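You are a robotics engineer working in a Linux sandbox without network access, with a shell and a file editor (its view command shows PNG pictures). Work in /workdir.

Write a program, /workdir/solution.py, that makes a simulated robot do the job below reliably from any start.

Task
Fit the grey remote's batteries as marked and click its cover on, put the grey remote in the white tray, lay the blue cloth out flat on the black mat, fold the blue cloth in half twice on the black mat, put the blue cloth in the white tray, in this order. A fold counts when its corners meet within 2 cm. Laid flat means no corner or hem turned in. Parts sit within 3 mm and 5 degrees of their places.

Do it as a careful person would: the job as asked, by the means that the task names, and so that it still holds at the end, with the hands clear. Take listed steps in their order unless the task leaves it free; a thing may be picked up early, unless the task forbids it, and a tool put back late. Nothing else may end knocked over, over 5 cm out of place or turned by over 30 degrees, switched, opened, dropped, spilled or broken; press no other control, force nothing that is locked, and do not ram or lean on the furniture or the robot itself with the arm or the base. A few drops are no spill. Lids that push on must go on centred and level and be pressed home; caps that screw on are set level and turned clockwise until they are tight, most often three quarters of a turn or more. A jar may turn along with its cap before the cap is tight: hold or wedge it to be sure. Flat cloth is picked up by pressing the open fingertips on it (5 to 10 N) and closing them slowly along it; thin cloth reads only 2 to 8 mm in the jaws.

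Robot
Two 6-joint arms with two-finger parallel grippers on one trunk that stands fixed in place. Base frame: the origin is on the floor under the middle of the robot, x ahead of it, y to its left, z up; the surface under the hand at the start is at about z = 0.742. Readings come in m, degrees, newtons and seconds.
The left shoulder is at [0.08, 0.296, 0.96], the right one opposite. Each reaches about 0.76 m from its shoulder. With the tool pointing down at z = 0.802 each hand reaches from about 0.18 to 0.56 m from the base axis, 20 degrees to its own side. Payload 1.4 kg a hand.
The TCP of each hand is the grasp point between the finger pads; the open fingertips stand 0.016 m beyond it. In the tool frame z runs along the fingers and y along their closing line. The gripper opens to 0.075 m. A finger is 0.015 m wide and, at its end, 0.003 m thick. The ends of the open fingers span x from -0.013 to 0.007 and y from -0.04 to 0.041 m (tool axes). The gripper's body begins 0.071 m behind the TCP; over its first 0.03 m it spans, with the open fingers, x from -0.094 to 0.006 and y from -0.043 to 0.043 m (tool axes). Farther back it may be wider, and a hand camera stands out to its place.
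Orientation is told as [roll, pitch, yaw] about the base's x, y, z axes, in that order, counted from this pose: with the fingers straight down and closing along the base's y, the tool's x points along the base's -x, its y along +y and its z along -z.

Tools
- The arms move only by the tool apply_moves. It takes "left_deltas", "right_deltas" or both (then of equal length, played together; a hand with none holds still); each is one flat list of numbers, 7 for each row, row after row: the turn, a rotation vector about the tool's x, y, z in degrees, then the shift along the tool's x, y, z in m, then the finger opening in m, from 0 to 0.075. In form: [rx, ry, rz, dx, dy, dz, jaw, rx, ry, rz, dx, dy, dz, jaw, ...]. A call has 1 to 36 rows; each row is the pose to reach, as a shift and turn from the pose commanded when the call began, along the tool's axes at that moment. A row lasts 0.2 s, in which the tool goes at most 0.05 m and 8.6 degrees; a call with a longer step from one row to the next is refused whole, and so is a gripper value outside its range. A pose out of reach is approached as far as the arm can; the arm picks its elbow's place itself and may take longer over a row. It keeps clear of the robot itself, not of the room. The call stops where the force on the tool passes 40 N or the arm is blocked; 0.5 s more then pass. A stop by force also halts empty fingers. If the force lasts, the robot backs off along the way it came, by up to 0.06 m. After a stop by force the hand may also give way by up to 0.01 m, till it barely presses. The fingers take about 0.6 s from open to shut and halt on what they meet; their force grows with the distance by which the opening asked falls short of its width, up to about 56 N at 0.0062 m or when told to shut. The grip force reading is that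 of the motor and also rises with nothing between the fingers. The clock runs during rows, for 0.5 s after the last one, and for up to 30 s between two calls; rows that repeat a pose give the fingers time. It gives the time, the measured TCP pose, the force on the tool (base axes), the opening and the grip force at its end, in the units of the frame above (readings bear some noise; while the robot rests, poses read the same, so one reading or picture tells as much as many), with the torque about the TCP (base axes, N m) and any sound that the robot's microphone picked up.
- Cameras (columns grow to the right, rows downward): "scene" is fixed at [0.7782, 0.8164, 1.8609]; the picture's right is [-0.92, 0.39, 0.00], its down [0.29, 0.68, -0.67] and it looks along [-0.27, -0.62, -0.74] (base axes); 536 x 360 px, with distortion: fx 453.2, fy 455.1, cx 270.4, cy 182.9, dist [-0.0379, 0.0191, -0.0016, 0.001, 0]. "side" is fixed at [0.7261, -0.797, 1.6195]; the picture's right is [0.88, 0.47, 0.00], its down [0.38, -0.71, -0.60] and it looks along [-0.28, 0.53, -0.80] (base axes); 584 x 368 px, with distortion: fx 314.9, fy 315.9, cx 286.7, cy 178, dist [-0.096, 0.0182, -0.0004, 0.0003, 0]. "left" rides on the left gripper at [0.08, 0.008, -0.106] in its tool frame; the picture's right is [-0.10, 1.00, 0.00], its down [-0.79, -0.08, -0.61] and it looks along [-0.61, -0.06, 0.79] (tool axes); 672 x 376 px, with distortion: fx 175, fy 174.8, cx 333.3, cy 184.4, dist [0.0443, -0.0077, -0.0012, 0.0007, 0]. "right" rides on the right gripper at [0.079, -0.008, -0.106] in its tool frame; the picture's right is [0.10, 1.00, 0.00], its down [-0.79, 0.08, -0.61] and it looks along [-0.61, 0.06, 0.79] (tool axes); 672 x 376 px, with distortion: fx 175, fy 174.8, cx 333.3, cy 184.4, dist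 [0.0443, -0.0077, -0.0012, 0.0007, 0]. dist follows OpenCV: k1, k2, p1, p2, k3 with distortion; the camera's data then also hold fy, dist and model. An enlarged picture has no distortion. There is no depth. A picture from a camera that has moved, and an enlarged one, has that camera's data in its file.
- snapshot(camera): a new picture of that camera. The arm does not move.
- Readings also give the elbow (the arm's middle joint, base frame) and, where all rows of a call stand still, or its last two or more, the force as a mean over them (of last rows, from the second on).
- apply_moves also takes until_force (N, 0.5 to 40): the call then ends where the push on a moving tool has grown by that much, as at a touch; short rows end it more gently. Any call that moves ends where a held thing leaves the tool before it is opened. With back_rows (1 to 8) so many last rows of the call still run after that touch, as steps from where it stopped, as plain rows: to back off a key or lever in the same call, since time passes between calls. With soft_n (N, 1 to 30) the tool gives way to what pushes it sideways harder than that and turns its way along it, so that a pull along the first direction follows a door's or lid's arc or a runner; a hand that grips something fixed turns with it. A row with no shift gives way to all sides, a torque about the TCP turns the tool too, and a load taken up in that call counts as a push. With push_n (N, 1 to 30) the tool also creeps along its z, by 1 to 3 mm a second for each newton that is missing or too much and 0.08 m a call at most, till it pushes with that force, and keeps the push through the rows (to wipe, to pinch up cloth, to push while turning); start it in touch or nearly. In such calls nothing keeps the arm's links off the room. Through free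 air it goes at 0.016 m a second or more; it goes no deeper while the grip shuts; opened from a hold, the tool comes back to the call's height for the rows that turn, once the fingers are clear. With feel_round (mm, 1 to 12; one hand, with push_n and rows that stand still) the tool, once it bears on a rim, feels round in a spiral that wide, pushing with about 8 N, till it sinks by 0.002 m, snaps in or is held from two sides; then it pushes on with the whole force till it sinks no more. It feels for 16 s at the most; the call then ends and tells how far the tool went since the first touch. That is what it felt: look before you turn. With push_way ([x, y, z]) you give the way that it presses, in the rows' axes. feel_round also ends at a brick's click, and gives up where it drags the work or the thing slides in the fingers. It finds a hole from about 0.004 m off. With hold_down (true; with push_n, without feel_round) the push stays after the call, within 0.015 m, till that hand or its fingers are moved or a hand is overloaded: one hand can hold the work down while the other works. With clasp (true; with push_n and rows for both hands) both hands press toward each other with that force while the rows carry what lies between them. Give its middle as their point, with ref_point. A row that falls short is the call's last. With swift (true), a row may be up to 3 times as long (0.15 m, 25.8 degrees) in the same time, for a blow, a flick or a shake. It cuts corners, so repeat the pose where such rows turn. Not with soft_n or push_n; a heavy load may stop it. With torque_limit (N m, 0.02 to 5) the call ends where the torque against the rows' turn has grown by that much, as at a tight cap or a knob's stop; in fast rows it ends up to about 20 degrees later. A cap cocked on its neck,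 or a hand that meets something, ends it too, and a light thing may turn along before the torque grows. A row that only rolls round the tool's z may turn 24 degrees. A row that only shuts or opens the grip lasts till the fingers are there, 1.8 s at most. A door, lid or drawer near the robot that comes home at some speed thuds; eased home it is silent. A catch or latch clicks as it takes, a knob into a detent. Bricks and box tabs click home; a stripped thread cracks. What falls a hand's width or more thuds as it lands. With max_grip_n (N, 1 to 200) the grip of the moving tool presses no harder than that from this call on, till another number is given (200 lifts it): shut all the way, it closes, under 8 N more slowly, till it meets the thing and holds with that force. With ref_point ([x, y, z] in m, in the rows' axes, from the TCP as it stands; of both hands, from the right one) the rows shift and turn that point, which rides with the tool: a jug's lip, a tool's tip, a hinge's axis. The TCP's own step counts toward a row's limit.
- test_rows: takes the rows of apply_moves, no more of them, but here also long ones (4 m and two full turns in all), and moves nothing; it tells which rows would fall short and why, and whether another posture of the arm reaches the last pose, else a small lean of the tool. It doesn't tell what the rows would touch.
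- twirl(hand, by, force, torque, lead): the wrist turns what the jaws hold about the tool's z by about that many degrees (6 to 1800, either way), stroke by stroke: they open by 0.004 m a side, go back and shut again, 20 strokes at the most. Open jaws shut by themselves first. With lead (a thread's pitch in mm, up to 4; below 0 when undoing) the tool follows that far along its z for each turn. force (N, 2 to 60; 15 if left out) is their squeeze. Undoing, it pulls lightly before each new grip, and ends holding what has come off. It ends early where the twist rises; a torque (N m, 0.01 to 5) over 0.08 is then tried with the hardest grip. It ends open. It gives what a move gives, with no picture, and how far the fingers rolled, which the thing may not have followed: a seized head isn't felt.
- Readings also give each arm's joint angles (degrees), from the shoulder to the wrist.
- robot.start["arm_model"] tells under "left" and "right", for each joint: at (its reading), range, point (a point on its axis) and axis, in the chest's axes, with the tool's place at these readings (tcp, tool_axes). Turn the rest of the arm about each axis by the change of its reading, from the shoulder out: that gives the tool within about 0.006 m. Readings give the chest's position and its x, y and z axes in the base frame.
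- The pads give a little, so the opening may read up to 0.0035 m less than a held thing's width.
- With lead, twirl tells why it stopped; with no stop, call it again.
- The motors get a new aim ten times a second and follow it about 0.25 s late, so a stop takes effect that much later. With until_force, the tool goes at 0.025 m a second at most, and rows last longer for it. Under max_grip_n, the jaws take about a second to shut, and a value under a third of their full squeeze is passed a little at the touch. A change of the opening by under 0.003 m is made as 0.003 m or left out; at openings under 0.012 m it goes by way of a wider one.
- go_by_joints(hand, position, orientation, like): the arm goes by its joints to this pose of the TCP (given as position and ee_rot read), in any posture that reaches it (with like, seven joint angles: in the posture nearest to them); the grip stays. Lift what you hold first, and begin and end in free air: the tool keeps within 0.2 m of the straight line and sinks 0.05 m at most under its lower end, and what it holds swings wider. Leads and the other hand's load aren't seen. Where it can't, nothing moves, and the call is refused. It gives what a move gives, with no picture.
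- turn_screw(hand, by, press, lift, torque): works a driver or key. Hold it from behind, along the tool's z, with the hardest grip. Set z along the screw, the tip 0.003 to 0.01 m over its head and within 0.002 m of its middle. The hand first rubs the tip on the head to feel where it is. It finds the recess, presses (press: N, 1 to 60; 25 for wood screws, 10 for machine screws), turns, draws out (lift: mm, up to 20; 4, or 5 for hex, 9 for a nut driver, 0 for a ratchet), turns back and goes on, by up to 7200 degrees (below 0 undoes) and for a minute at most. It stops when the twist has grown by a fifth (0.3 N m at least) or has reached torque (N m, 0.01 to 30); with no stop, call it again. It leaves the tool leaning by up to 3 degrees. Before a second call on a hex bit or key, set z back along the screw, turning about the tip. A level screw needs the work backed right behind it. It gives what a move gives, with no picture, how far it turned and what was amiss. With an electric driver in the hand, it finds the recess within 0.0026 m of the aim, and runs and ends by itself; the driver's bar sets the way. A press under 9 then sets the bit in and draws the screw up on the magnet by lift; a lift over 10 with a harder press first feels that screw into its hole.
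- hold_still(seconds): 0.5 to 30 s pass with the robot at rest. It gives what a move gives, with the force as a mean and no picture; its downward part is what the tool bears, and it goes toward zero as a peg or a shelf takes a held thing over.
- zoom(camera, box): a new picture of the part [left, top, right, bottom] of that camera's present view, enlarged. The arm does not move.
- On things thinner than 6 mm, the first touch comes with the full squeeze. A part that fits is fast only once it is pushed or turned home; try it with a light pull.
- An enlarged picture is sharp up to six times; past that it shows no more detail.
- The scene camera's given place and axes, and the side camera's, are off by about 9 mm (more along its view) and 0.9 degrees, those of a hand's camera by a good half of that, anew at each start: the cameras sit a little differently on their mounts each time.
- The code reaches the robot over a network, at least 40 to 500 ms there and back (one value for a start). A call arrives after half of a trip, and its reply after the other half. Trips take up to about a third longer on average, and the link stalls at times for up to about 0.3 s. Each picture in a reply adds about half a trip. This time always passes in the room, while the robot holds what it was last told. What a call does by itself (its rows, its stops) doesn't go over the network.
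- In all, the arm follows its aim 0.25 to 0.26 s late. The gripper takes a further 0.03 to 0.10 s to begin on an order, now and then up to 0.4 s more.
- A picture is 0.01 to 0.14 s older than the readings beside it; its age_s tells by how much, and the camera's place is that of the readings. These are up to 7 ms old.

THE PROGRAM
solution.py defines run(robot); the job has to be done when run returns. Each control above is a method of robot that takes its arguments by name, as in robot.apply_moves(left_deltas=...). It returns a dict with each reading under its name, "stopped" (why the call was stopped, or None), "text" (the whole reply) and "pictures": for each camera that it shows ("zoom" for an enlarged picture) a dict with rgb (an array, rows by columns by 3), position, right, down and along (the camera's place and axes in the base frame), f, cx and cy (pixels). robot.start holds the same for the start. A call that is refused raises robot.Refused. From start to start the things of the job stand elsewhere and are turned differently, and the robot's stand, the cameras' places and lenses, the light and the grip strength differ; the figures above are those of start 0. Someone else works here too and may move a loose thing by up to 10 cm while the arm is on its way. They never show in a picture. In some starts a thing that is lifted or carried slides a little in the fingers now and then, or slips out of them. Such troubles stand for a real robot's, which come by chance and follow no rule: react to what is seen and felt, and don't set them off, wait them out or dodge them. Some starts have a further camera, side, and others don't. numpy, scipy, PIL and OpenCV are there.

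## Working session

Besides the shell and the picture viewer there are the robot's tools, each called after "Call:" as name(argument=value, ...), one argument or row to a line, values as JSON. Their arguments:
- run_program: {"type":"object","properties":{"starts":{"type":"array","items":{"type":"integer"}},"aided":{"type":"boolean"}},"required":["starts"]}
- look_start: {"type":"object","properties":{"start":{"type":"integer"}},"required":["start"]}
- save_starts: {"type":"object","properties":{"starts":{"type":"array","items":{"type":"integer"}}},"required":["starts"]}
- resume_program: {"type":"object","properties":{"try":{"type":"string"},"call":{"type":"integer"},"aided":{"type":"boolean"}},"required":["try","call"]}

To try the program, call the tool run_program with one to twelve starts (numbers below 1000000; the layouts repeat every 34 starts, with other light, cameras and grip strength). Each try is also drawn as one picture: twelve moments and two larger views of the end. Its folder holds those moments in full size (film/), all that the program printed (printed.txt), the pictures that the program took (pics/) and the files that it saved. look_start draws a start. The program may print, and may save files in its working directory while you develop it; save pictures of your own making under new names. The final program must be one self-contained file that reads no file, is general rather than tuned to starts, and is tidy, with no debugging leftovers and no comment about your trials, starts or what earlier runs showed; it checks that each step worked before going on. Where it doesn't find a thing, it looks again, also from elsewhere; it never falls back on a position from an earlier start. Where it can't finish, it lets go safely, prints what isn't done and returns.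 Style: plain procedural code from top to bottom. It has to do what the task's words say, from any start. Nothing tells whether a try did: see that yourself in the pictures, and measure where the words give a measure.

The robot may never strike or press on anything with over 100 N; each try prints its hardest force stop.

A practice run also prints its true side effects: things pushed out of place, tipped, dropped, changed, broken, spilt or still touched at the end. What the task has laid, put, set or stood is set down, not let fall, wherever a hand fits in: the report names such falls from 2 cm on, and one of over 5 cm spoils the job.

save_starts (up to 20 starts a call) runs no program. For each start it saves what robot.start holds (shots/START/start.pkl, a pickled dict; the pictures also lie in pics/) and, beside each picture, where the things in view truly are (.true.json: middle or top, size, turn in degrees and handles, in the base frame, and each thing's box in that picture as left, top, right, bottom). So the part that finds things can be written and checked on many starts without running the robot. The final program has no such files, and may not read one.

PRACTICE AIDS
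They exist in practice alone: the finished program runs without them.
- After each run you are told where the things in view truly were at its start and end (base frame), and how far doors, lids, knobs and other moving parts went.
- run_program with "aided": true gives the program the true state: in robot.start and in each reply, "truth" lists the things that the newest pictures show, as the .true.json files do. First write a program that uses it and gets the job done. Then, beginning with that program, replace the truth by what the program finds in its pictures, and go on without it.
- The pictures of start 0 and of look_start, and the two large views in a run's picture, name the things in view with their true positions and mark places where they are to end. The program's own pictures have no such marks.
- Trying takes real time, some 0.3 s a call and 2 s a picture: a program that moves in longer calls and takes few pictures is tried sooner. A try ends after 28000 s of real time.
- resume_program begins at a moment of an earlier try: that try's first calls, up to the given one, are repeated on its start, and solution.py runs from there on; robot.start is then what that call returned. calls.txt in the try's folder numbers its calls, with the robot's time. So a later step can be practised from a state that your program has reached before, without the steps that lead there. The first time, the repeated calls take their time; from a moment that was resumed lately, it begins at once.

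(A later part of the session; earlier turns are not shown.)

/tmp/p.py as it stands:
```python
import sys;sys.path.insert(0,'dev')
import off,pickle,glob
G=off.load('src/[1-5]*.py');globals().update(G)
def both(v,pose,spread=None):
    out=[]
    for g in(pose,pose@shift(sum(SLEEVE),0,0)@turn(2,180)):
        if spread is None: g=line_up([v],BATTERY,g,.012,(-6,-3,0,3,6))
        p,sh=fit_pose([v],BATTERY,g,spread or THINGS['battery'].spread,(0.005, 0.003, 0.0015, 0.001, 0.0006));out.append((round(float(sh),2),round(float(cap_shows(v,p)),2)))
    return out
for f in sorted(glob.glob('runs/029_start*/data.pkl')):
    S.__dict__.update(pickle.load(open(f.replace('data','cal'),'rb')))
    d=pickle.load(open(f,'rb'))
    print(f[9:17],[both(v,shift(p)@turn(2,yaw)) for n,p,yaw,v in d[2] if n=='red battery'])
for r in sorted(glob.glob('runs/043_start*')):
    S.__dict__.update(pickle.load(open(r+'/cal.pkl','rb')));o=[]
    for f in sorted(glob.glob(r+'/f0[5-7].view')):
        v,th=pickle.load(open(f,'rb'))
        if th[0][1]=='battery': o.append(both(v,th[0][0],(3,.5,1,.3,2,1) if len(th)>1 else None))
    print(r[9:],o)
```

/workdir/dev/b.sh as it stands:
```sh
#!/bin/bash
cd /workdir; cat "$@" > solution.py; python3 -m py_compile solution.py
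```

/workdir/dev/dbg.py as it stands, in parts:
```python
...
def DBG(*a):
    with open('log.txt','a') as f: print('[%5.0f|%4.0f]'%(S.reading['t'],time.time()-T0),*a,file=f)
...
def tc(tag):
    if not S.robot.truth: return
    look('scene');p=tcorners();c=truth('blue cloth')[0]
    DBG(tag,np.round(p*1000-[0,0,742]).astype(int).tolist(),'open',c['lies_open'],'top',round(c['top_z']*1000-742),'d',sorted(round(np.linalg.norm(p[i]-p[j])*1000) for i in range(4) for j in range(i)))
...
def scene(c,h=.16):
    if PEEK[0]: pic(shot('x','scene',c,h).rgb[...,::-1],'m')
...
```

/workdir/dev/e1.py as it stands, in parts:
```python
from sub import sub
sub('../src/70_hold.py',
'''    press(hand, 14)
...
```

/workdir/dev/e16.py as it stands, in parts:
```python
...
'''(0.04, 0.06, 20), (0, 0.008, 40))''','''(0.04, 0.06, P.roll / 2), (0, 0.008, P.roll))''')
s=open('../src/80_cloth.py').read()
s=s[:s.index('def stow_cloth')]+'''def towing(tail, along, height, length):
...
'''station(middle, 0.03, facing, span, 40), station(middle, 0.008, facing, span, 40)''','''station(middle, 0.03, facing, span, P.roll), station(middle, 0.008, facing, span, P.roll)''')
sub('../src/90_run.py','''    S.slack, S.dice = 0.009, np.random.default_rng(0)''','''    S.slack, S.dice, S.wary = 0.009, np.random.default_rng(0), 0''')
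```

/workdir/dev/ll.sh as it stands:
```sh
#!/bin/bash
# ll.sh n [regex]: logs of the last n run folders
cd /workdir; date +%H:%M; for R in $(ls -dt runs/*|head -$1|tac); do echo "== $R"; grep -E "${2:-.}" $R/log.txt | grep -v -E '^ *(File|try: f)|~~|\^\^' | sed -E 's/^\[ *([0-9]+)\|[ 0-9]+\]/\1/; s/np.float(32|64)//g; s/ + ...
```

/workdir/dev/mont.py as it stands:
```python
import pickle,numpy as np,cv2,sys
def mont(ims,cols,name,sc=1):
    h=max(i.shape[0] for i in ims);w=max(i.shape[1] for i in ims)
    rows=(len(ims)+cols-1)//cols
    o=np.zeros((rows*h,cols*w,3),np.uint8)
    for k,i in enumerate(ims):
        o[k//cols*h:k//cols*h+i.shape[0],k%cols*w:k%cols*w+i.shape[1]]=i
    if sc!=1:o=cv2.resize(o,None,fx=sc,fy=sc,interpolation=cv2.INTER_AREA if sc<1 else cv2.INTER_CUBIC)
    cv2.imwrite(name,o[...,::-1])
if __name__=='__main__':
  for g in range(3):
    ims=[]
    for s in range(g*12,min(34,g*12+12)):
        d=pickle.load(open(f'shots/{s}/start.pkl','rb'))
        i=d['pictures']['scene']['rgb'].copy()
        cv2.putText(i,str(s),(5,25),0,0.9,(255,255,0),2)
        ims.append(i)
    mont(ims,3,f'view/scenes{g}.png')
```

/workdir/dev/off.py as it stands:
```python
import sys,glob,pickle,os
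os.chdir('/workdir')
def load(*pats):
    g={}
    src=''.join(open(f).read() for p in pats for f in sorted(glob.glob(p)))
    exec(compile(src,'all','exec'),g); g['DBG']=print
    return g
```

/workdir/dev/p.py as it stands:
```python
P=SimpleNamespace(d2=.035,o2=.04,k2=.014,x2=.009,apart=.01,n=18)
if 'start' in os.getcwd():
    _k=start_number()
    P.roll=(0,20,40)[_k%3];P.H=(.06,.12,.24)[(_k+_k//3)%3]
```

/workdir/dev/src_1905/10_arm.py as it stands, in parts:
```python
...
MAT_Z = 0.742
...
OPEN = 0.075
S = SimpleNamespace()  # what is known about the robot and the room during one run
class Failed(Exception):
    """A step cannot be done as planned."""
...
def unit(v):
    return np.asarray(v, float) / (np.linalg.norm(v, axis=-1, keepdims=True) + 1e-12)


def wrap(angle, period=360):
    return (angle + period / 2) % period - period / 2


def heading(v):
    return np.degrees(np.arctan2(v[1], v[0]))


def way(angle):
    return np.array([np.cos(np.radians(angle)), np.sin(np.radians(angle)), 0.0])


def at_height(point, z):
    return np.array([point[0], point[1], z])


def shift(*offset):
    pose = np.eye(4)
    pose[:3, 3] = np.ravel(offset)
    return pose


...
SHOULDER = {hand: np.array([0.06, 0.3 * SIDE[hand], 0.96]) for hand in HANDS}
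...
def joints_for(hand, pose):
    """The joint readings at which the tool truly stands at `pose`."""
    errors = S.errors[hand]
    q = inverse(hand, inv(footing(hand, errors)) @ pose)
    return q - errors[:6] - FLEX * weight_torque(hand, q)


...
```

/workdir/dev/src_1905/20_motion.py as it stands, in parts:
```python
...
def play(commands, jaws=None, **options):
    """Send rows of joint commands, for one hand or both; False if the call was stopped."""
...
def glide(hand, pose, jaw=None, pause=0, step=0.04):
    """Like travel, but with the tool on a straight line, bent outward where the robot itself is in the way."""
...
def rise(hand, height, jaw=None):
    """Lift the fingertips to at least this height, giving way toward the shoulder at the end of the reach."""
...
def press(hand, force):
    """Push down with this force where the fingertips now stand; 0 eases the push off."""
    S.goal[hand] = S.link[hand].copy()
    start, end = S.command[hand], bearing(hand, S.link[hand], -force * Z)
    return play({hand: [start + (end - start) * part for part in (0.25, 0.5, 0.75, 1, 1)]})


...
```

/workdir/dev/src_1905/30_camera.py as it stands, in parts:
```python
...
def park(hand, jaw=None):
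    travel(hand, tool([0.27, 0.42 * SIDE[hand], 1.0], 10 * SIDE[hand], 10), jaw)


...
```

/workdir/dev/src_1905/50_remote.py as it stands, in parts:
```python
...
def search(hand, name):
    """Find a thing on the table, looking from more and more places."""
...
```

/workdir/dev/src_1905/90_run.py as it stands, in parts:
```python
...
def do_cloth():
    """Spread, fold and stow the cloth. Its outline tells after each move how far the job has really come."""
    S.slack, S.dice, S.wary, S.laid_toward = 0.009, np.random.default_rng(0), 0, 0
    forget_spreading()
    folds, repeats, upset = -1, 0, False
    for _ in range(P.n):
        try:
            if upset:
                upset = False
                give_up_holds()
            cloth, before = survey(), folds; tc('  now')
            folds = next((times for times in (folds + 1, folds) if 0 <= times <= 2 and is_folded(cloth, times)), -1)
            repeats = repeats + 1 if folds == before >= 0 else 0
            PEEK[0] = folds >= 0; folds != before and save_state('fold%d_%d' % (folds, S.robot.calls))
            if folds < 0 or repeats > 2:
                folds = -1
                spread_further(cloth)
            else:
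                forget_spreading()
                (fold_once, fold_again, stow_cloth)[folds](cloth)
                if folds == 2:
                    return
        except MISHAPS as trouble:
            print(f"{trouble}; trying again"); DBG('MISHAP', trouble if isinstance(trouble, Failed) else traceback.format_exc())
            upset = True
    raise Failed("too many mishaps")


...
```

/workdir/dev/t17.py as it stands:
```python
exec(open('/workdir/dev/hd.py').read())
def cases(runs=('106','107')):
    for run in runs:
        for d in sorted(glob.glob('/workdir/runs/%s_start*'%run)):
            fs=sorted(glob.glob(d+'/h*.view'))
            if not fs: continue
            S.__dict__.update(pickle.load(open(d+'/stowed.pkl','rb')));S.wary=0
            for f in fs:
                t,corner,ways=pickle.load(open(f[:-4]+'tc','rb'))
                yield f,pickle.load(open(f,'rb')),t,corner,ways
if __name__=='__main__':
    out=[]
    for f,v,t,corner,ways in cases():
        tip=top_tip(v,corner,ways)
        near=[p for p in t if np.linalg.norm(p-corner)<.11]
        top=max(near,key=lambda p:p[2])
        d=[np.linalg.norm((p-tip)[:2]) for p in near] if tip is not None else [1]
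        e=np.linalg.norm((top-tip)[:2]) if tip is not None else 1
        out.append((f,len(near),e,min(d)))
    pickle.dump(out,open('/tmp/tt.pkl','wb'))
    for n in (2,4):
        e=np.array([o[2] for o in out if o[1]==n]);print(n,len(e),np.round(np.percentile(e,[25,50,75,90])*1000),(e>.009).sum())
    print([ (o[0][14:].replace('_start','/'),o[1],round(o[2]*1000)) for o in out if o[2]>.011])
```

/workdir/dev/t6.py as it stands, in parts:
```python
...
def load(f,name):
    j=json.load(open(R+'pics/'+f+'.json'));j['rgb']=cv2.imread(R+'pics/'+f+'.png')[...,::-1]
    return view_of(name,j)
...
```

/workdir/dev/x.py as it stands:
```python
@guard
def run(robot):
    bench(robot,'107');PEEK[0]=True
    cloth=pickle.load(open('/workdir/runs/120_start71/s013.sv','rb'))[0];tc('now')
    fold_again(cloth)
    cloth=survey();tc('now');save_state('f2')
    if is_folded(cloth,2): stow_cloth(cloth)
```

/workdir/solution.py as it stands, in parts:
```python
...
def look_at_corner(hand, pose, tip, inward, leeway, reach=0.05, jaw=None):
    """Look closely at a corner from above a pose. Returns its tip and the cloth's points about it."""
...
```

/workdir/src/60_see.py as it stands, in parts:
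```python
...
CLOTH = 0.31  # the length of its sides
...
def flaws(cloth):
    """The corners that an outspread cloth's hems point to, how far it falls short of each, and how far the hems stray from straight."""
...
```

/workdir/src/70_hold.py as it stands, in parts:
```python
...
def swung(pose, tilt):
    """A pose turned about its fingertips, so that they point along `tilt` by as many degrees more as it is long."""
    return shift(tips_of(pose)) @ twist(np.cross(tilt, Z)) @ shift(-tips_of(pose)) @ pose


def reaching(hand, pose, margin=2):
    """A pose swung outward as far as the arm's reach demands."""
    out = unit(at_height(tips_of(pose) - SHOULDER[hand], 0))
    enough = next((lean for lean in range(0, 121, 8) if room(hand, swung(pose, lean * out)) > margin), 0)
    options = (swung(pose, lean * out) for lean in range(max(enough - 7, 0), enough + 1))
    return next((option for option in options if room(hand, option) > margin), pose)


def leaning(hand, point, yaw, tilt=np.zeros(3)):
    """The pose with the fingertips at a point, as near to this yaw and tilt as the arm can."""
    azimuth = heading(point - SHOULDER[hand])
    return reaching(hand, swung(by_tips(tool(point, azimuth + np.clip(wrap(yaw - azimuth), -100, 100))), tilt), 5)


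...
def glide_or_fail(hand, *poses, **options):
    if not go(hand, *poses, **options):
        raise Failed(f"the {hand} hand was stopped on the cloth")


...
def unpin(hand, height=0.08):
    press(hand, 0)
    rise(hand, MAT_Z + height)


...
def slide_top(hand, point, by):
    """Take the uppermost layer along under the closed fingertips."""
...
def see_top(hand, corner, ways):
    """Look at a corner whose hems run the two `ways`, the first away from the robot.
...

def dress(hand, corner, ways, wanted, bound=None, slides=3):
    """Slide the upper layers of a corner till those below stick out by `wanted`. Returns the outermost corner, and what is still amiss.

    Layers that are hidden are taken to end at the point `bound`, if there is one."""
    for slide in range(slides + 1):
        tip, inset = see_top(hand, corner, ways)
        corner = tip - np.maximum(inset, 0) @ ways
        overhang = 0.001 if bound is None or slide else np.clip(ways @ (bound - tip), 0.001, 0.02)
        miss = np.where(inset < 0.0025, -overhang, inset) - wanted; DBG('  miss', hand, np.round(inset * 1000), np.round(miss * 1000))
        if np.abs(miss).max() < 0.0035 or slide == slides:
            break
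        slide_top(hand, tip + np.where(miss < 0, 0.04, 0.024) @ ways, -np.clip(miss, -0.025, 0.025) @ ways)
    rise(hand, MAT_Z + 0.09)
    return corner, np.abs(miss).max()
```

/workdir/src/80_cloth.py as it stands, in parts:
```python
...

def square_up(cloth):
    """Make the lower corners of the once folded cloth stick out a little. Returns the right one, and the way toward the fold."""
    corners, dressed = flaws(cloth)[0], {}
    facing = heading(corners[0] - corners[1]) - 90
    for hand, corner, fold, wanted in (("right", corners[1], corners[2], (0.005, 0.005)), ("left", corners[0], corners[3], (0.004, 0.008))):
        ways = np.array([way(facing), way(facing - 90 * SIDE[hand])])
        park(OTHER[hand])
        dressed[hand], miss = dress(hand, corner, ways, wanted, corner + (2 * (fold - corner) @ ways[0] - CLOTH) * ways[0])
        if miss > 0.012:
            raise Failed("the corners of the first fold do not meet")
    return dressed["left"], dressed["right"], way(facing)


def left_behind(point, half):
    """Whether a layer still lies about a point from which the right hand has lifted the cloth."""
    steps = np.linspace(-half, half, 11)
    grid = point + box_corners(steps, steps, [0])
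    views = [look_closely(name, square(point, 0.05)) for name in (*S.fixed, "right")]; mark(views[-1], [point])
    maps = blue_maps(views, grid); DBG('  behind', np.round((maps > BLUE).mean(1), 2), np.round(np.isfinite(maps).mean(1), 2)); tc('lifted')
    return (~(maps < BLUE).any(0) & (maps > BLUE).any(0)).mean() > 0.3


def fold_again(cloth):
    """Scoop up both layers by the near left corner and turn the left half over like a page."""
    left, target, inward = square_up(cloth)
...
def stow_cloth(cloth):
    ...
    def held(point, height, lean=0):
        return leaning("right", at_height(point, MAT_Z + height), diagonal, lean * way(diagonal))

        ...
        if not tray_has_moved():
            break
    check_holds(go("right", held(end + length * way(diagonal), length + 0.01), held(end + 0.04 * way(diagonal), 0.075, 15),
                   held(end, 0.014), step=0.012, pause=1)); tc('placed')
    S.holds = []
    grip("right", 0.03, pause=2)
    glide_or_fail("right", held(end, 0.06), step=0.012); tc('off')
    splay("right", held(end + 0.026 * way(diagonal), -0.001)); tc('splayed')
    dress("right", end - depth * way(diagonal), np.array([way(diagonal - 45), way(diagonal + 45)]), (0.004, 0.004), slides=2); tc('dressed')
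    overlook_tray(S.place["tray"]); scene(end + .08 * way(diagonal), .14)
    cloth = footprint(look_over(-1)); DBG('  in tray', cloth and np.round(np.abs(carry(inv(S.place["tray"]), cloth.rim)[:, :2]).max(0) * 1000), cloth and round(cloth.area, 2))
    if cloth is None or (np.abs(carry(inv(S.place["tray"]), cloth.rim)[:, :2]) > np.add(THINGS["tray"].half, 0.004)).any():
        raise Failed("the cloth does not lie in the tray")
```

```bash
cd /workdir; python3 - <<'E'
import re,glob,numpy as np
for f in sorted(glob.glob('runs/10[156]_*/log.txt')+glob.glob('runs/12[789]_*/log.txt')+glob.glob('runs/13[03]_*/log.txt')):
    L=open(f).read().split('\n');last=None;st={}
    for l in L:
        m=re.search(r'\] +(\w+) (\[\[.*?\]\]) open',l)
        if not m: continue
        k,p=m.group(1),np.array(eval(m.group(2)),float)
        if k in('now','slid','stroked'): last=p if 'splayed' not in st else last
        if k=='taken': st={'before':last}
        st[k]=p
        if k=='splayed' and st.get('before') is not None:
            b=st['before'];o=np.argsort(b[:,2]);R=np.array([[1,1],[-1,1]])/2**.5
            print(f[5:16])
            for n in('before','taken','placed','off','splayed'):
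                if n not in st: continue
                q=st[n][o];ref=b[o].mean(0) if n in('before','taken') or 'placed' not in st else st['placed'].mean(0)
                print('   ',n[:3],' '.join('%3d,%3d,%2d|'%(*(R@(v-ref)[:2]),v[2]) for v in q),'D%d'%max(np.linalg.norm(u-v) for u in q for v in q))
            st={}
E
```

```text
101_start37
    bef  -8,  4, 1|   3, -3, 8|  16,-10,14| -11,  9,18| D34
    tak  -6,  0,17|   6,  4,36|  18,  5,33|  -7,  8,32| D30
    pla  -9, -2,16|   3,  0,34|  16, -1,32| -10,  5,30| D30
    off -11,  0, 3|   0, -9,22|   7,-13,22| -11,  5,24| D30
    spl -21,-14, 3|  -6,-25,12|   3,-31,14| -18, -4,14| D35
101_start38
    bef  -8, 18, 1|  -8, -5, 5|  11, -3, 9|   5, -8, 9| D31
    tak   0,  7,28|  -1,  6,25|  19,  4,27|  13,  4,30| D21
    pla  -9,  0,27|  -9,  0,23|  12,  0,25|   6,  0,28| D22
    off -13, 10, 3| -13, -6, 9|   5,  1,16|  -1,  0,14| D24
    spl -19, -5, 6| -17,-24, 7|   0,-21,10|  -9,-23,10| D25
101_start40
    bef  -8, -2, 1|   0, -5, 2|   0,  4, 3|   7,  4, 9| D19
    tak   0,  0,33|  11, -2,34|  11,  0,36|  23,  0,49| D27
    pla -10,  1,32|  -1, -1,33|   0,  0,35|  12,  0,49| D28
    off -18,  4, 8| -16, -4, 7|  -7,  0,13|  -4, -7,14| D19
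    spl -17, 23, 4| -16, 15, 4|  -9, 11,12|  -4,  6,12| D22
101_start41
    bef   0, -6, 1| -21,  6, 3|  18,  0, 7|   1,  0,18| D40
    tak   3, -5,15|  -9, -3,35|  24, -4,30|  11, -6,38| D34
    pla  -4,  0,16| -16,  6,36|  16, -3,31|   3, -2,39| D34
    off  -1, -5, 3| -18, 13,12|  12,  0,16|  -6, -1,19| D33
    spl   0, -7, 3| -22, 11, 6|   5, -6, 8| -11,-12,12| D32
105_start22
    bef  -3,  5, 1|   1, -2, 7|   0,  4, 7|   2, -7, 8| D16
    tak   8,  5,30|  17,  1,40|  12,  5,41|  16,  1,45| D17
    pla  -3,  2,28|   0,  0,30|   0,  0,39|   3, -2,42| D16
    off  -4, 11, 3|  -3, -2,12|  -4,  4,13|  -7, -6,18| D23
    spl -12, -8, 3|  -9,-21, 7| -18,-14, 3| -13,-26, 8| D18
106_start45
    bef   0, -4, 4|   9,  5, 7|  -5,  1, 8|  -3, -2, 9| D16
    tak  15, -1,36|  16,  1,53|   3,  1,36|   7,  3,44| D21
    pla   1, -3,27|   7,  0,49|  -6,  1,31|  -2,  1,38| D22
    off  -7, -3, 7|   0, -5,38| -10,  7,18|  -6,-11,24| D31
    spl  -6,  9, 5|   0,  9,24|  -9, 22,15| -10, 14,17| D20
106_start50
    bef   1, -1, 1|  -2, -2, 9|  -2,  4,12|   3,  0,15| D14
    tak   6,  1,27|  18, -1,40|   8, -1,41|  13,  0,60| D33
    pla  -4,  2,27|   5, -1,39|  -2,  0,40|   2,  0,60| D33
    off -14,  1, 3|  -2, -9,20| -10,  2,16| -10,  4,32| D29
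    spl -16,-12, 3|   1,-29,15| -11,-12,16|  -9,-10,25| D27
106_start54
    bef   1, 10, 1|   1, -2, 2|  -5,  0, 6|   1, -9, 7| D20
    tak   8,  3,36|  11,  4,26|   9,  5,35|  13,  3,30| D10
    pla  -3, -1,36|   0,  0,26|  -1,  1,35|   4,  0,30| D10
    off  -5,  1,13|   7, -5,16|  -8, -4,15|  -4, -4,21| D16
    spl  -6, -9, 3|  18,-21,11|  -6,-23, 8|  -1,-24,11| D28
106_start56
    bef   0,  0, 1|  -1,  4, 5|   3,  1, 8|  -1, -6,10| D12
    tak   3,  0,26|  22,  0,44|  12,  0,49|  10,  0,38| D25
    pla  -6,  1,13|   9, -1,40|  -1,  0,46|  -2,  0,35| D33
    off -18,  0, 3|   2,  7,25|  -7, -5,40|  -8, -1,23| D39
    spl -25,-15, 3|   2, -6,19| -11,-18,26| -15,-20,16| D33
106_start57
    bef  -3,  3, 4|  -4,  1, 7|   5,  0,14|   1, -4,17| D15
    tak  18, 14,22|  14,  1,43|  23,  6,57|  21,  4,45| D36
    pla  -3,  7,24|  -3, -4,43|   4,  0,57|   2, -2,46| D34
    off -13,-14,12| -21, -8,15| -15,-12,23| -14, -8,20| D11
    spl -13,-31,11| -23,-24, 8| -19,-21,15| -19,-21,13| D12
127_start71
    bef   4,  2, 1|  -2, -2, 8|   0,  2,11|  -1, -2,12| D13
    tak   5, -4,16|  19, -4,38|   2, -3,49|   2,  0,39| D33
    pla   5,  4, 3|   9, -6,37|  -7,  0,48|  -7,  1,37| D47
    off   5,-15, 3|   0,-14,25| -12,-10,27| -12,-14,25| D30
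    spl   7,  6, 3|  -8,  1, 8| -10, 10, 7| -13,  9, 5| D21
133_start71
    bef   0, -1, 1|   5,  4, 7|  -6, -3,10|   1,  0,13| D14
    tak   3, -1,24|  15,  0,40|  16,  0,42|   9, -2,44| D22
    pla  -6,  1,19|   5,  0,38|   4,  0,40|  -2, -1,43| D24
    off -14,-10, 3|  -6,  5,17|  -3, 16,18| -10, -1,24| D32
    spl -12, -6, 3|  -8,  3,10| -13, 15,16|  -9,  2,12| D25
```

```bash
cd /workdir; for d in runs/10[67]_*; do grep -B3 'STATE fold0' $d/log.txt | grep -E ' now' | head -1| sed -E 's/.*open/open/' ; done; python3 - <<'E'
import glob,json
for f in sorted(glob.glob('/workdir/shots/*/pics/*scene.true.json'))[:3]:
    d=json.load(open(f));d=d if isinstance(d,list) else d.get('things',d)
    for t in d:
        if 'cloth' in t['name']: print(t)
E
grep -h 'STATE' runs/101_start*/log.txt | grep -E 'cal|stowed' | cut -c1-40 | tr '\n' ' '
```

```text
open 0.99 top 10 d [304, 312, 313, 314, 438, 442]
open 0.96 top 15 d [300, 302, 306, 311, 426, 436]
open 0.96 top 17 d [288, 304, 305, 312, 418, 436]
open 0.99 top 10 d [295, 297, 315, 315, 419, 444]
open 0.91 top 18 d [279, 282, 284, 293, 400, 404]
open 0.99 top 14 d [300, 308, 311, 313, 428, 442]
open 0.98 top 13 d [301, 306, 307, 311, 423, 443]
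open 0.92 top 24 d [293, 294, 297, 312, 419, 427]
open 0.92 top 16 d [284, 284, 297, 313, 411, 422]
open 0.99 top 10 d [313, 314, 314, 315, 439, 449]
open 0.97 top 14 d [285, 306, 307, 307, 424, 428]
open 0.91 top 25 d [288, 292, 302, 303, 406, 433]
open 0.95 top 17 d [284, 292, 296, 303, 408, 422]
open 0.96 top 18 d [285, 287, 302, 308, 407, 429]
open 0.93 top 17 d [300, 303, 305, 310, 423, 439]
open 0.96 top 16 d [302, 306, 308, 309, 432, 435]
open 0.97 top 15 d [302, 304, 314, 317, 432, 442]
open 0.96 top 14 d [302, 303, 310, 311, 421, 446]
open 0.95 top 16 d [280, 296, 310, 311, 422, 423]
{'name': 'blue cloth', 'centre': [0.645, 0.296, 0.763], 'corners': [[0.732, 0.347, 0.747], [0.549, 0.357, 0.741], [0.558, 0.257, 0.741], [0.688, 0.22, 0.741]], 'top_z': 0.81, 'own_corners': [[0.549, 0.357, 0.741], [0.558, 0.257, 0.741], [0.701, 0.225, 0.746], [0.655, 0.39, 0.741]], 'lies_open': 0.23, 'box': [217, 287, 292, 353]}
{'name': 'blue cloth', 'centre': [0.549, 0.351, 0.757], 'corners': [[0.678, 0.351, 0.75], [0.638, 0.41, 0.744], [0.434, 0.369, 0.755], [0.464, 0.275, 0.75]], 'top_z': 0.797, 'own_corners': [[0.447, 0.368, 0.741], [0.49, 0.269, 0.741], [0.627, 0.377, 0.741], [0.498, 0.445, 0.747]], 'lies_open': 0.3, 'box': [310, 94, 372, 120]}
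{'name': 'blue cloth', 'centre': [0.687, 0.319, 0.766], 'corners': [[0.757, 0.29, 0.741], [0.732, 0.399, 0.741], [0.599, 0.357, 0.757], [0.633, 0.24, 0.741]], 'top_z': 0.821, 'own_corners': [[0.601, 0.359, 0.741], [0.633, 0.24, 0.741], [0.757, 0.29, 0.741], [0.657, 0.409, 0.741]], 'lies_open': 0.2, 'box': [344, 103, 384, 135]}
[   76|  79] STATE cal call 35 [   69|  79] STATE cal call 33 [  387| 464] STATE stowed call 235 [   68|  83] STATE cal call 37 [  427| 523] STATE stowed call 321 [ 1181|2276] STATE fold0_796 call 796 [ 1240|2374] STATE fold1_843 call 843 [ 1320|2555] STATE fold2_910 call 910 [ 1375|2671] STATE end call 955 [   75|  81] STATE cal call 39 [  348| 414] STATE stowed call 245 [  682|1241] STATE fold0_444 call 444 [  748|1413] STATE fold1_490 call 490 [  840|1689] STATE fold2_558 call 558 [  903|1862] STATE end call 603 [   68|  80] STATE cal call 37 [   78|  85] STATE cal call 39 [  383| 436] STATE stowed call 243 [  760|1511] STATE fold0_463 call 463 [  826|1684] STATE fold1_508 call 508 [  918|1940] STATE fold2_574 call 574 [  981|2135] STATE end call 619 [   72|  78] STATE cal call 37 [  335| 390] STATE stowed call 235 [  704|1275] STATE fold0_457 call 457 [  768|1427] STATE fold1_505 call 505 [  852|1701] STATE fold2_571 call 571 [  907|1858] STATE end call 616 [   83|  91] STATE cal call 37 [  503| 568] STATE stowed call 287 [ 1175|2042] STATE fold0_625 call 625 [ 1252|2214] STATE fold1_670 call 670 [ 1409|2472] STATE fold2_769 call 769 [   68|  82] STATE cal call 37 [  318| 420] STATE stowed call 230 [  731|1412] STATE fold0_499 call 499 [  789|1577] STATE fold1_544 call 544 [  857|1748] STATE fold-1_608 call 608 [   73|  74] STATE cal call 37 [   67|  79] STATE cal call 37 [   74|  79] STATE cal call 37 
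```

```bash
cd /workdir; cp -r src dev/src_1930; python3 - <<'E'
import sys; sys.path.insert(0,'dev')
from sub import sub
s=open('src/70_hold.py').read()
i=s.index('def dress(')
s=s[:i]+'''def dress(hand, corner, ways, least, most, bound):
    """Slide the upper layers of a corner till those below stick out by between `least` and `most` against each way.

    Layers that are hidden are taken to end at the point `bound`. Returns the uppermost tip, and how far those below stick out."""
    for slides_left in (3, 2, 1, 0):
        tip, inset = see_top(hand, corner, ways)
        corner = tip - np.maximum(inset, 0) @ ways; seen = inset
        inset = np.where(inset < 0.0025, np.clip(ways @ (tip - bound), -0.03, 0), inset)
        miss = inset - np.add(least, most) / 2; DBG('  miss', hand, np.round(seen * 1000), np.round(inset * 1000))
        if (np.abs(miss) <= np.subtract(most, least) / 2).all() or not slides_left:
            break
        slide_top(hand, tip + np.where(miss < 0, 0.04, 0.024) @ ways, -np.clip(miss, -0.025, 0.025) @ ways)
    rise(hand, MAT_Z + 0.09)
    return tip, inset


def iron(hand, point, out):
    """Hold the cloth down at a point with one fingertip, and stroke it along `out` with the other."""
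    def opened_to(jaw, up=0.0):
        return reaching(hand, shift(out * jaw / 2 + up * Z) @ swung(pose, P.iron * out))

    pose = leaning(hand, at_height(point, MAT_Z), heading(point - SHOULDER[hand]) + wrap(heading(out) + 90 - heading(point - SHOULDER[hand]), 180))
    glide(hand, opened_to(0.015, 0.06), 0.015)
    glide_or_fail(hand, opened_to(0.015, 0.015), step=0.012, pause=1)
    glide_or_fail(hand, opened_to(0.015), step=0.005, pause=1)
    press(hand, 8)
    push = S.command[hand] - joints_for(hand, opened_to(0.015))
    jaws = np.linspace(0.015, OPEN, 13)
    play({hand: [joints_for(hand, opened_to(jaw)) + push for jaw in jaws]}, {hand: jaws})
    unpin(hand)

'''
open('src/70_hold.py','w').write(s)
s=open('src/80_cloth.py').read()
i=s.index('def square_up(');j=s.index('def left_behind(')
s=s[:i]+'''def square_up(cloth):
    """Bring the corners of the once folded cloth together, the lower left one sticking out a little so that a finger gets hold of it.

    Returns the way toward the fold, the left corner, and where that should come to lie on the right one."""
    def under(corner, fold):
        return corner + (2 * (fold - corner) @ ahead - CLOTH) * ahead

    corners = flaws(cloth)[0]
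    across = unit(corners[1] - corners[0])
    ahead = np.cross(Z, across)
    ways = np.array([ahead, across])
    park("right")
    tip, inset = dress("left", corners[0], ways, (-0.005, 0.0045), (0.008, 0.0115), under(corners[0], corners[3]))
    left, bound = tip - np.maximum(inset, 0) @ ways, under(corners[1], corners[2])
    bound -= max((bound - left) @ across - CLOTH, 0) * across
    park("left")
    ways = np.array([ahead, -across])
    tip, other = dress("right", corners[1], ways, (-0.006, -0.008), (0.008, 0.008), bound)
    if max(np.linalg.norm(inset), np.linalg.norm(other)) > 0.017:
        raise Failed("the corners of the first fold do not meet")
    return ahead, left, tip - np.maximum(other, 0) @ ways, (other - inset) / 2 - np.minimum(other, 0) * 0


'''+s[j:]
open('src/80_cloth.py','w').write(s)
E
grep -n "target" src/80_cloth.py
```

```text
75:    left, target, inward = square_up(cloth)
83:        return target + ahead * inward - back * across
85:    end = spot((start - scoop.tip) @ inward + P.x2, hem + P.k2); DBG('  hem', round(hem, 3), 'left', np.round(scoop.tip * 1000), 'right', np.round(target * 1000), 'end', np.round(end * 1000))
114:    dress("right", target, np.array([inward, -across]), (0.005, 0.005), target)
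```

```bash
cd /workdir; python3 - <<'E'
import sys; sys.path.insert(0,'dev')
from sub import sub
def rep(f,a,b):
    s=open(f).read();assert s.count(a)==1,(a,s.count(a));open(f,'w').write(s.replace(a,b))
f='src/80_cloth.py'
rep(f,'''    Returns the way toward the fold, the left corner, and where that should come to lie on the right one."""''','''    Returns both corners, the ways of the hems from the right one, and how far along these the left one is to come to lie."""''')
rep(f,"    return ahead, left, tip - np.maximum(other, 0) @ ways, (other - inset) / 2 - np.minimum(other, 0) * 0\n","    return left, tip - np.maximum(other, 0) @ ways, ways, (np.abs(other) - inset) / 2\n")
rep(f,"""    left, target, inward = square_up(cloth)
    across = np.cross(inward, Z)
    park("left")
""","""    left, right, ways, wanted = square_up(cloth)
    target, inward, across = right + wanted @ ways, ways[0], -ways[1]
""")
rep(f,"""    dress("right", target, np.array([inward, -across]), (0.005, 0.005), target)""","""    dress("right", right, ways, wanted - 0.004, wanted + 0.004, right)""")
rep(f,"""    dress("right", end - depth * way(diagonal), np.array([way(diagonal - 45), way(diagonal + 45)]), (0.004, 0.004), slides=2); tc('dressed')
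""","""    scene(end + .03 * way(diagonal), .08)
    rise("right", MAT_Z + 0.07)
    tip = look_at_corner("right", held(end, 0), end - depth * way(diagonal), way(diagonal), 0.05, 0.07, 0.015)[0]
    iron("right", tip + 0.068 * way(diagonal), -way(diagonal)); tc('ironed')
""")
rep('src/90_run.py',"            if folds < 0 or repeats > 2:","            if folds < 0 and S.reading['t'] > P.T or S.reading['t'] > P.T + 450: break\n            if folds < 0 or repeats > 2:")
open('dev/p.py','w').write("P=SimpleNamespace(d2=.035,o2=.04,k2=.011,x2=.006,apart=.01,n=22,iron=3,T=1150)\n")
E
dev/b.sh src/[1-9]*.py dev/dbg.py dev/p.py dev/full.py; python3 -m pyflakes solution.py 2>/dev/null | head; grep -n "def park" -A14 src/*.py | cut -c1-170
```

```text
src/30_camera.py:250:def park(hand, jaw=None):
src/30_camera.py-251-    travel(hand, tool([0.27, 0.42 * SIDE[hand], 1.0], 10 * SIDE[hand], 10), jaw)
src/30_camera.py-252-
src/30_camera.py-253-
src/30_camera.py-254-def calibration_poses(hand):
src/30_camera.py-255-    """Poses of very unlike attitudes, each placed so that the hand's camera sees much of the mat."""
src/30_camera.py-256-    side, edge = SIDE[hand], carry(S.mat, MAT_EDGE[::4])
src/30_camera.py-257-    towards = heading(place(S.mat) - SHOULDER[hand])
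src/30_camera.py-258-    spots = box_corners(np.arange(0.3, 0.56, 0.06), side * np.arange(-0.12, 0.25, 0.06), (0.89, 0.94, 1.0))
src/30_camera.py-259-
src/30_camera.py-260-    def edges_in_view(pose):
src/30_camera.py-261-        trial = SimpleNamespace(lens=S.lens[hand], pose=pose @ mount(hand))
src/30_camera.py-262-        pixels = project(trial, edge) / trial.lens.size
src/30_camera.py-263-        inside = (np.abs(pixels - 0.5) < 0.47).all(1) & ((pixels[:, 1] < 0.42) | (np.abs(pixels[:, 0] - 0.5) > 0.24))
src/30_camera.py-264-        return np.sqrt(inside.reshape(4, -1).sum(1)).sum()
```

```bash
cd /workdir; cat dev/t18.py; cat dev/hd.py; ls runs/*/h*.view | wc -l; ls runs/1[23]*/h*.view | cut -d/ -f2 | uniq -c
```

```text
exec(open('/workdir/dev/t17.py').read().split("if __name__")[0])
want=sys.argv[1:];ims=[]
for f,v,t,corner,ways in cases():
    key=f[14:].replace('_start','/').replace('.view','')
    if key not in want: continue
    tip=top_tip(v,corner,ways)
    g=np.arange(-.03,.075,.0003);grid=at_height(corner,MAT_Z+.005)+g[::-1,None,None]*ways[0]+g[None,:,None]*ways[1]
    px=project(v,grid);im=np.nan_to_num(np.stack([sample(v.rgb[...,k].astype(np.float32),px) for k in(2,1,0)],-1))
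    im=np.clip(im*150/np.percentile(im.mean(2),85),0,255).astype(np.uint8)
    def uv(p):
        q=on_plane(v,project(v,np.array([p])),MAT_Z+.005)[0];a,b=np.dot(ways,q-corner);return int((b+.03)/.0003),int((.075-a)/.0003)
    for p in t:
        if np.linalg.norm(p-corner)<.11: cv2.circle(im,uv(p),6,(0,0,255),1);cv2.putText(im,'%d'%round((p[2]-MAT_Z)*1000),tuple(np.add(uv(p),(-22,14)).tolist()),0,.4,(0,0,255),1)
    if tip is not None: cv2.circle(im,uv(tip),3,(0,255,0),-1)
    cv2.putText(im,key,(3,345),0,.45,(0,255,255),1);ims.append(im)
while len(ims)%4: ims.append(ims[0]*0)
cv2.imwrite('/workdir/view/a.png',np.vstack([np.hstack(ims[i:i+4]) for i in range(0,len(ims),4)]))
import sys,glob,pickle,json
exec(''.join(open(f).read() for f in sorted(glob.glob('/workdir/src/[1-8]*.py'))))
exec(open('/workdir/dev/dbg.py').read())
194
      3 120_start71
      2 127_start71
     13 133_start71
```

```bash
cd /workdir; cat dev/t17.py; OMP_NUM_THREADS=1 timeout 500 python3 dev/t17.py 2>&1 | tail -30 | cut -c1-200
```

```text
exec(open('/workdir/dev/hd.py').read())
def cases(runs=('106','107')):
    for run in runs:
        for d in sorted(glob.glob('/workdir/runs/%s_start*'%run)):
            fs=sorted(glob.glob(d+'/h*.view'))
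            if not fs: continue
            S.__dict__.update(pickle.load(open(d+'/stowed.pkl','rb')));S.wary=0
            for f in fs:
                t,corner,ways=pickle.load(open(f[:-4]+'tc','rb'))
                yield f,pickle.load(open(f,'rb')),t,corner,ways
if __name__=='__main__':
    out=[]
    for f,v,t,corner,ways in cases():
        tip=top_tip(v,corner,ways)
        near=[p for p in t if np.linalg.norm(p-corner)<.11]
        top=max(near,key=lambda p:p[2])
        d=[np.linalg.norm((p-tip)[:2]) for p in near] if tip is not None else [1]
        e=np.linalg.norm((top-tip)[:2]) if tip is not None else 1
        out.append((f,len(near),e,min(d)))
    pickle.dump(out,open('/tmp/tt.pkl','wb'))
    for n in (2,4):
        e=np.array([o[2] for o in out if o[1]==n]);print(n,len(e),np.round(np.percentile(e,[25,50,75,90])*1000),(e>.009).sum())
    print([ (o[0][14:].replace('_start','/'),o[1],round(o[2]*1000)) for o in out if o[2]>.011])
2 126 [ 3.  4. 11. 16.] 39
4 32 [ 2.  4. 18. 27.] 12
[('106/45/h040.view', 4, 15), ('106/50/h028.view', 2, 15), ('106/50/h030.view', 2, 13), ('106/54/h026.view', 2, 12), ('106/54/h027.view', 2, 11), ('106/54/h028.view', 2, 12), ('106/54/h029.view', 2, 1
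```

```bash
cd /workdir; python3 - <<'E'
import pickle
o=pickle.load(open('/tmp/tt.pkl','rb'))
b=[x[0][14:].replace('_start','/').replace('.view','') for x in o if x[2]>.009]
print(len(b));print(' '.join(b))
open('/tmp/bad.txt','w').write(' '.join(b[::3][:16]))
E
OMP_NUM_THREADS=1 python3 dev/t18.py $(cat /tmp/bad.txt)
```

```text
52
106/45/h040 106/50/h028 106/50/h030 106/54/h026 106/54/h027 106/54/h028 106/54/h029 106/54/h030 106/54/h031 106/54/h044 106/54/h045 106/56/h015 106/56/h031 107/60/h059 107/61/h025 107/61/h027 107/62/h017 107/62/h019 107/62/h021 107/62/h041 107/62/h042 107/63/h018 107/63/h019 107/63/h020 107/63/h021 107/63/h022 107/63/h023 107/64/h075 107/64/h077 107/64/h079 107/65/h022 107/65/h023 107/65/h024 107/65/h025 107/65/h026 107/65/h027 107/65/h042 107/66/h026 107/66/h043 107/66/h044 107/66/h045 107/67/h019 107/67/h020 107/67/h021 107/67/h023 107/68/h067 107/68/h069 107/68/h083 107/68/h084 107/70/h041 107/71/h045 107/71/h075
```

View /workdir/view/a.png

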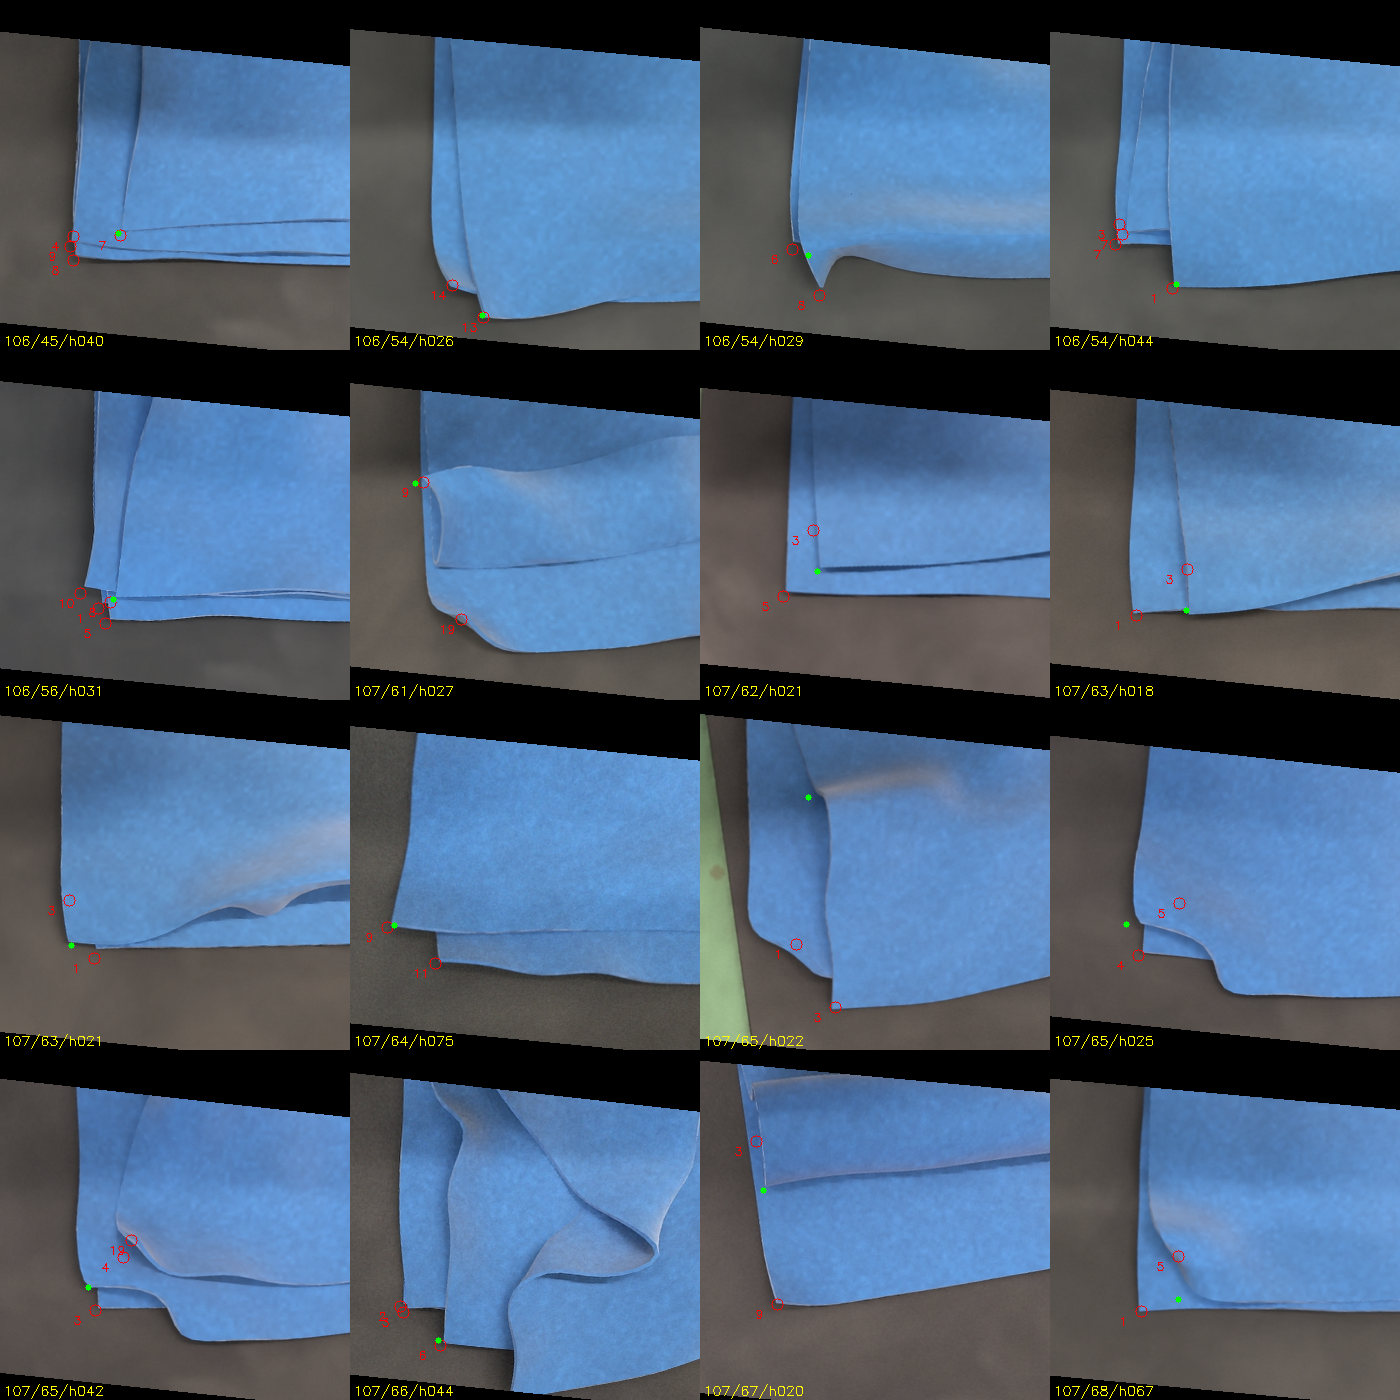

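```bash
cd /workdir; dev/b.sh src/[1-9]*.py dev/dbg.py dev/p.py dev/x.py
```

```text
(no output)
```

Call:
resume_program(
  try="120_start71",
  call=319,
  aided=true,
)

```text
start 71: the program ran to its end; ended at 600 s after 106 calls; force stops 0; side effects: none; picture: runs/134_start71/film.png
truly, at the start (base frame, m): grey remote middle [0.436, 0.326, 0.751], turned -77.0 degrees; red battery middle [0.387, 0.179, 0.747], turned -101.0 degrees; red battery middle [0.33, 0.211, 0.747], turned 83.0 degrees; battery cover middle [0.448, 0.161, 0.747], turned 85.0 degrees; white tray top [0.464, -0.469, 0.744], turned -98.0 degrees; blue cloth middle [0.659, 0.265, 0.759], its own corners [[0.579, 0.303, 0.741], [0.588, 0.209, 0.741], [0.729, 0.256, 0.741], [0.651, 0.355, 0.741]], 25% lying open; black mat top [0.486, -0.08, 0.742], turned -90.0 degrees; battery rest middle [0.319, 0.3, 0.745], turned -90.0 degrees
truly, at the end (base frame, m): grey remote middle [0.436, 0.326, 0.751], turned -77.0 degrees; red battery middle [0.387, 0.179, 0.747], turned -101.0 degrees; red battery middle [0.33, 0.211, 0.747], turned 83.0 degrees; battery cover middle [0.448, 0.161, 0.747], turned 85.0 degrees; white tray top [0.464, -0.469, 0.744], turned -98.0 degrees; blue cloth middle [0.393, -0.144, 0.748], its own corners [[0.329, -0.225, 0.755], [0.33, -0.229, 0.754], [0.328, -0.227, 0.751], [0.33, -0.217, 0.743]], 26% lying open; black mat top [0.486, -0.08, 0.742], turned -90.0 degrees; white tray middle [0.464, -0.469, 0.752], turned -98.0 degrees; battery rest middle [0.319, 0.3, 0.745], turned -90.0 degrees
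```

```bash
cd /workdir; W=200 dev/ll.sh 1 | grep -v -E 'apart|>>'
```

```text
19:26
== runs/134_start71
466 now [[330,101,1],[324,93,1],[327,-220,12],[332,-213,1]] open 0.5 top 16 d [10,14,306,313,314,321]
473 top [2. 8.] true [[5,1,1],[-1,9,1]]
473 miss left [1. 8.] [0. 8.]
480 top [7. 2.] true [[3,1,12],[8,8,1]]
480 miss right [3. 2.] [ 3. -11.]
489 slid right [-2. 11.] rest [ 1. -4.]
492 slid [[330,101,1],[324,93,1],[323,-204,17],[332,-213,1]] open 0.49 top 17 d [10,20,297,306,306,314]
494 top [ 3. 11.] true [[2,10,17],[11,1,1]]
494 miss right [2. 2.] [0. 0.]
517 nip right 0.04 gap 0.0026 in 3 up -2 [2,3,3,4,4,4]
517 taken [[338,81,23],[329,70,22],[323,-204,17],[332,-213,1]] open 0.47 top 36 d [14,20,274,284,286,295]
517 hem 0.034 left [331. 100. 744.] right [ 324. -207. 747.] end [ 355. -162. 747.]
521 behind [0. 0. 0.04] [0. 1. 1.]
521 lifted [[340,-1,115],[330,-6,108],[323,-204,17],[332,-213,1]] open 0.38 top 115 d [13,20,218,226,233,241]
526 placed [[337,-155,35],[328,-164,27],[326,-214,16],[332,-213,1]] open 0.25 top 38 d [15,16,51,56,63,67]
534 swept [[337,-155,34],[328,-164,27],[327,-214,17],[332,-213,1]] open 0.25 top 37 d [15,17,51,56,62,67]
541 pinned [[337,-155,34],[328,-164,27],[327,-214,17],[332,-213,1]] open 0.25 top 37 d [15,17,51,56,62,67]
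544 off [[344,-186,27],[340,-187,39],[327,-214,17],[332,-213,1]] open 0.25 top 39 d [13,17,34,37,39,47]
554 stroked [[331,-213,12],[332,-220,14],[325,-217,10],[332,-214,1]] open 0.26 top 41 d [7,7,9,11,12,14]
565 stroked [[338,-214,13],[336,-220,16],[332,-220,12],[332,-214,1]] open 0.25 top 33 d [6,7,9,13,13,17]
576 stroked [[335,-217,12],[334,-223,12],[331,-221,10],[332,-214,1]] open 0.25 top 32 d [4,6,6,11,12,14]
586 top [10. 5.] true [[9,5,12],[8,-1,13],[5,1,10],[6,8,1]]
586 miss right [6. 6.] [6. 6.]
594 slid right [ -6. -10.] rest [-2. 0.]
597 slid [[331,-222,13],[332,-226,12],[330,-224,9],[332,-214,1]] open 0.26 top 33 d [4,4,5,13,14,16]
599 top [50. 8.] true [[4,1,13],[5,-2,12],[3,-1,9],[5,10,1]]
599 Traceback (most recent call last):
 fold_again(cloth)
 dress("right",right,ways,wanted - 0.004,wanted + 0.004,right)
 tip,inset = see_top(hand,corner,ways)
 return tip,np.array([(tip - edge_near(view,tip + 0.007 * along,inward,0.004)) @ inward for inward,along in sides])
 raise Failed("the cloth has moved")
<run_path>.Failed: the cloth has moved
```

```bash
cd /workdir; ls runs/134_start71/m*.png | wc -l; python3 dev/m.py view/out.png 5 0.5 runs/134_start71/m*.png 2>&1 | tail -1; cat dev/m.py | head -20
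```

```text
15
import sys,cv2,numpy as np
sys.path.insert(0,'/workdir/dev')
from mont import mont
# usage: m.py out cols scale files...
out=sys.argv[1];cols=int(sys.argv[2]);sc=float(sys.argv[3])
ims=[]
for f in sys.argv[4:]:
    i=cv2.imread(f)[...,::-1].copy()
    cv2.putText(i,f.split('/')[-1][:-4],(5,18),0,0.55,(255,255,0),2)
    ims.append(i)
mont(ims,cols,'/workdir/view/'+out+'.png',sc)
```

```bash
cd /workdir; python3 dev/m.py out 4 0.55 runs/134_start71/m*.png; ls view | head -30
```

```text
a.png
out.png
scenes0.png
scenes1.png
scenes2.png
va.png
x0.png
x1.png
x2.png
x3.png
x4.png
x5.png
```

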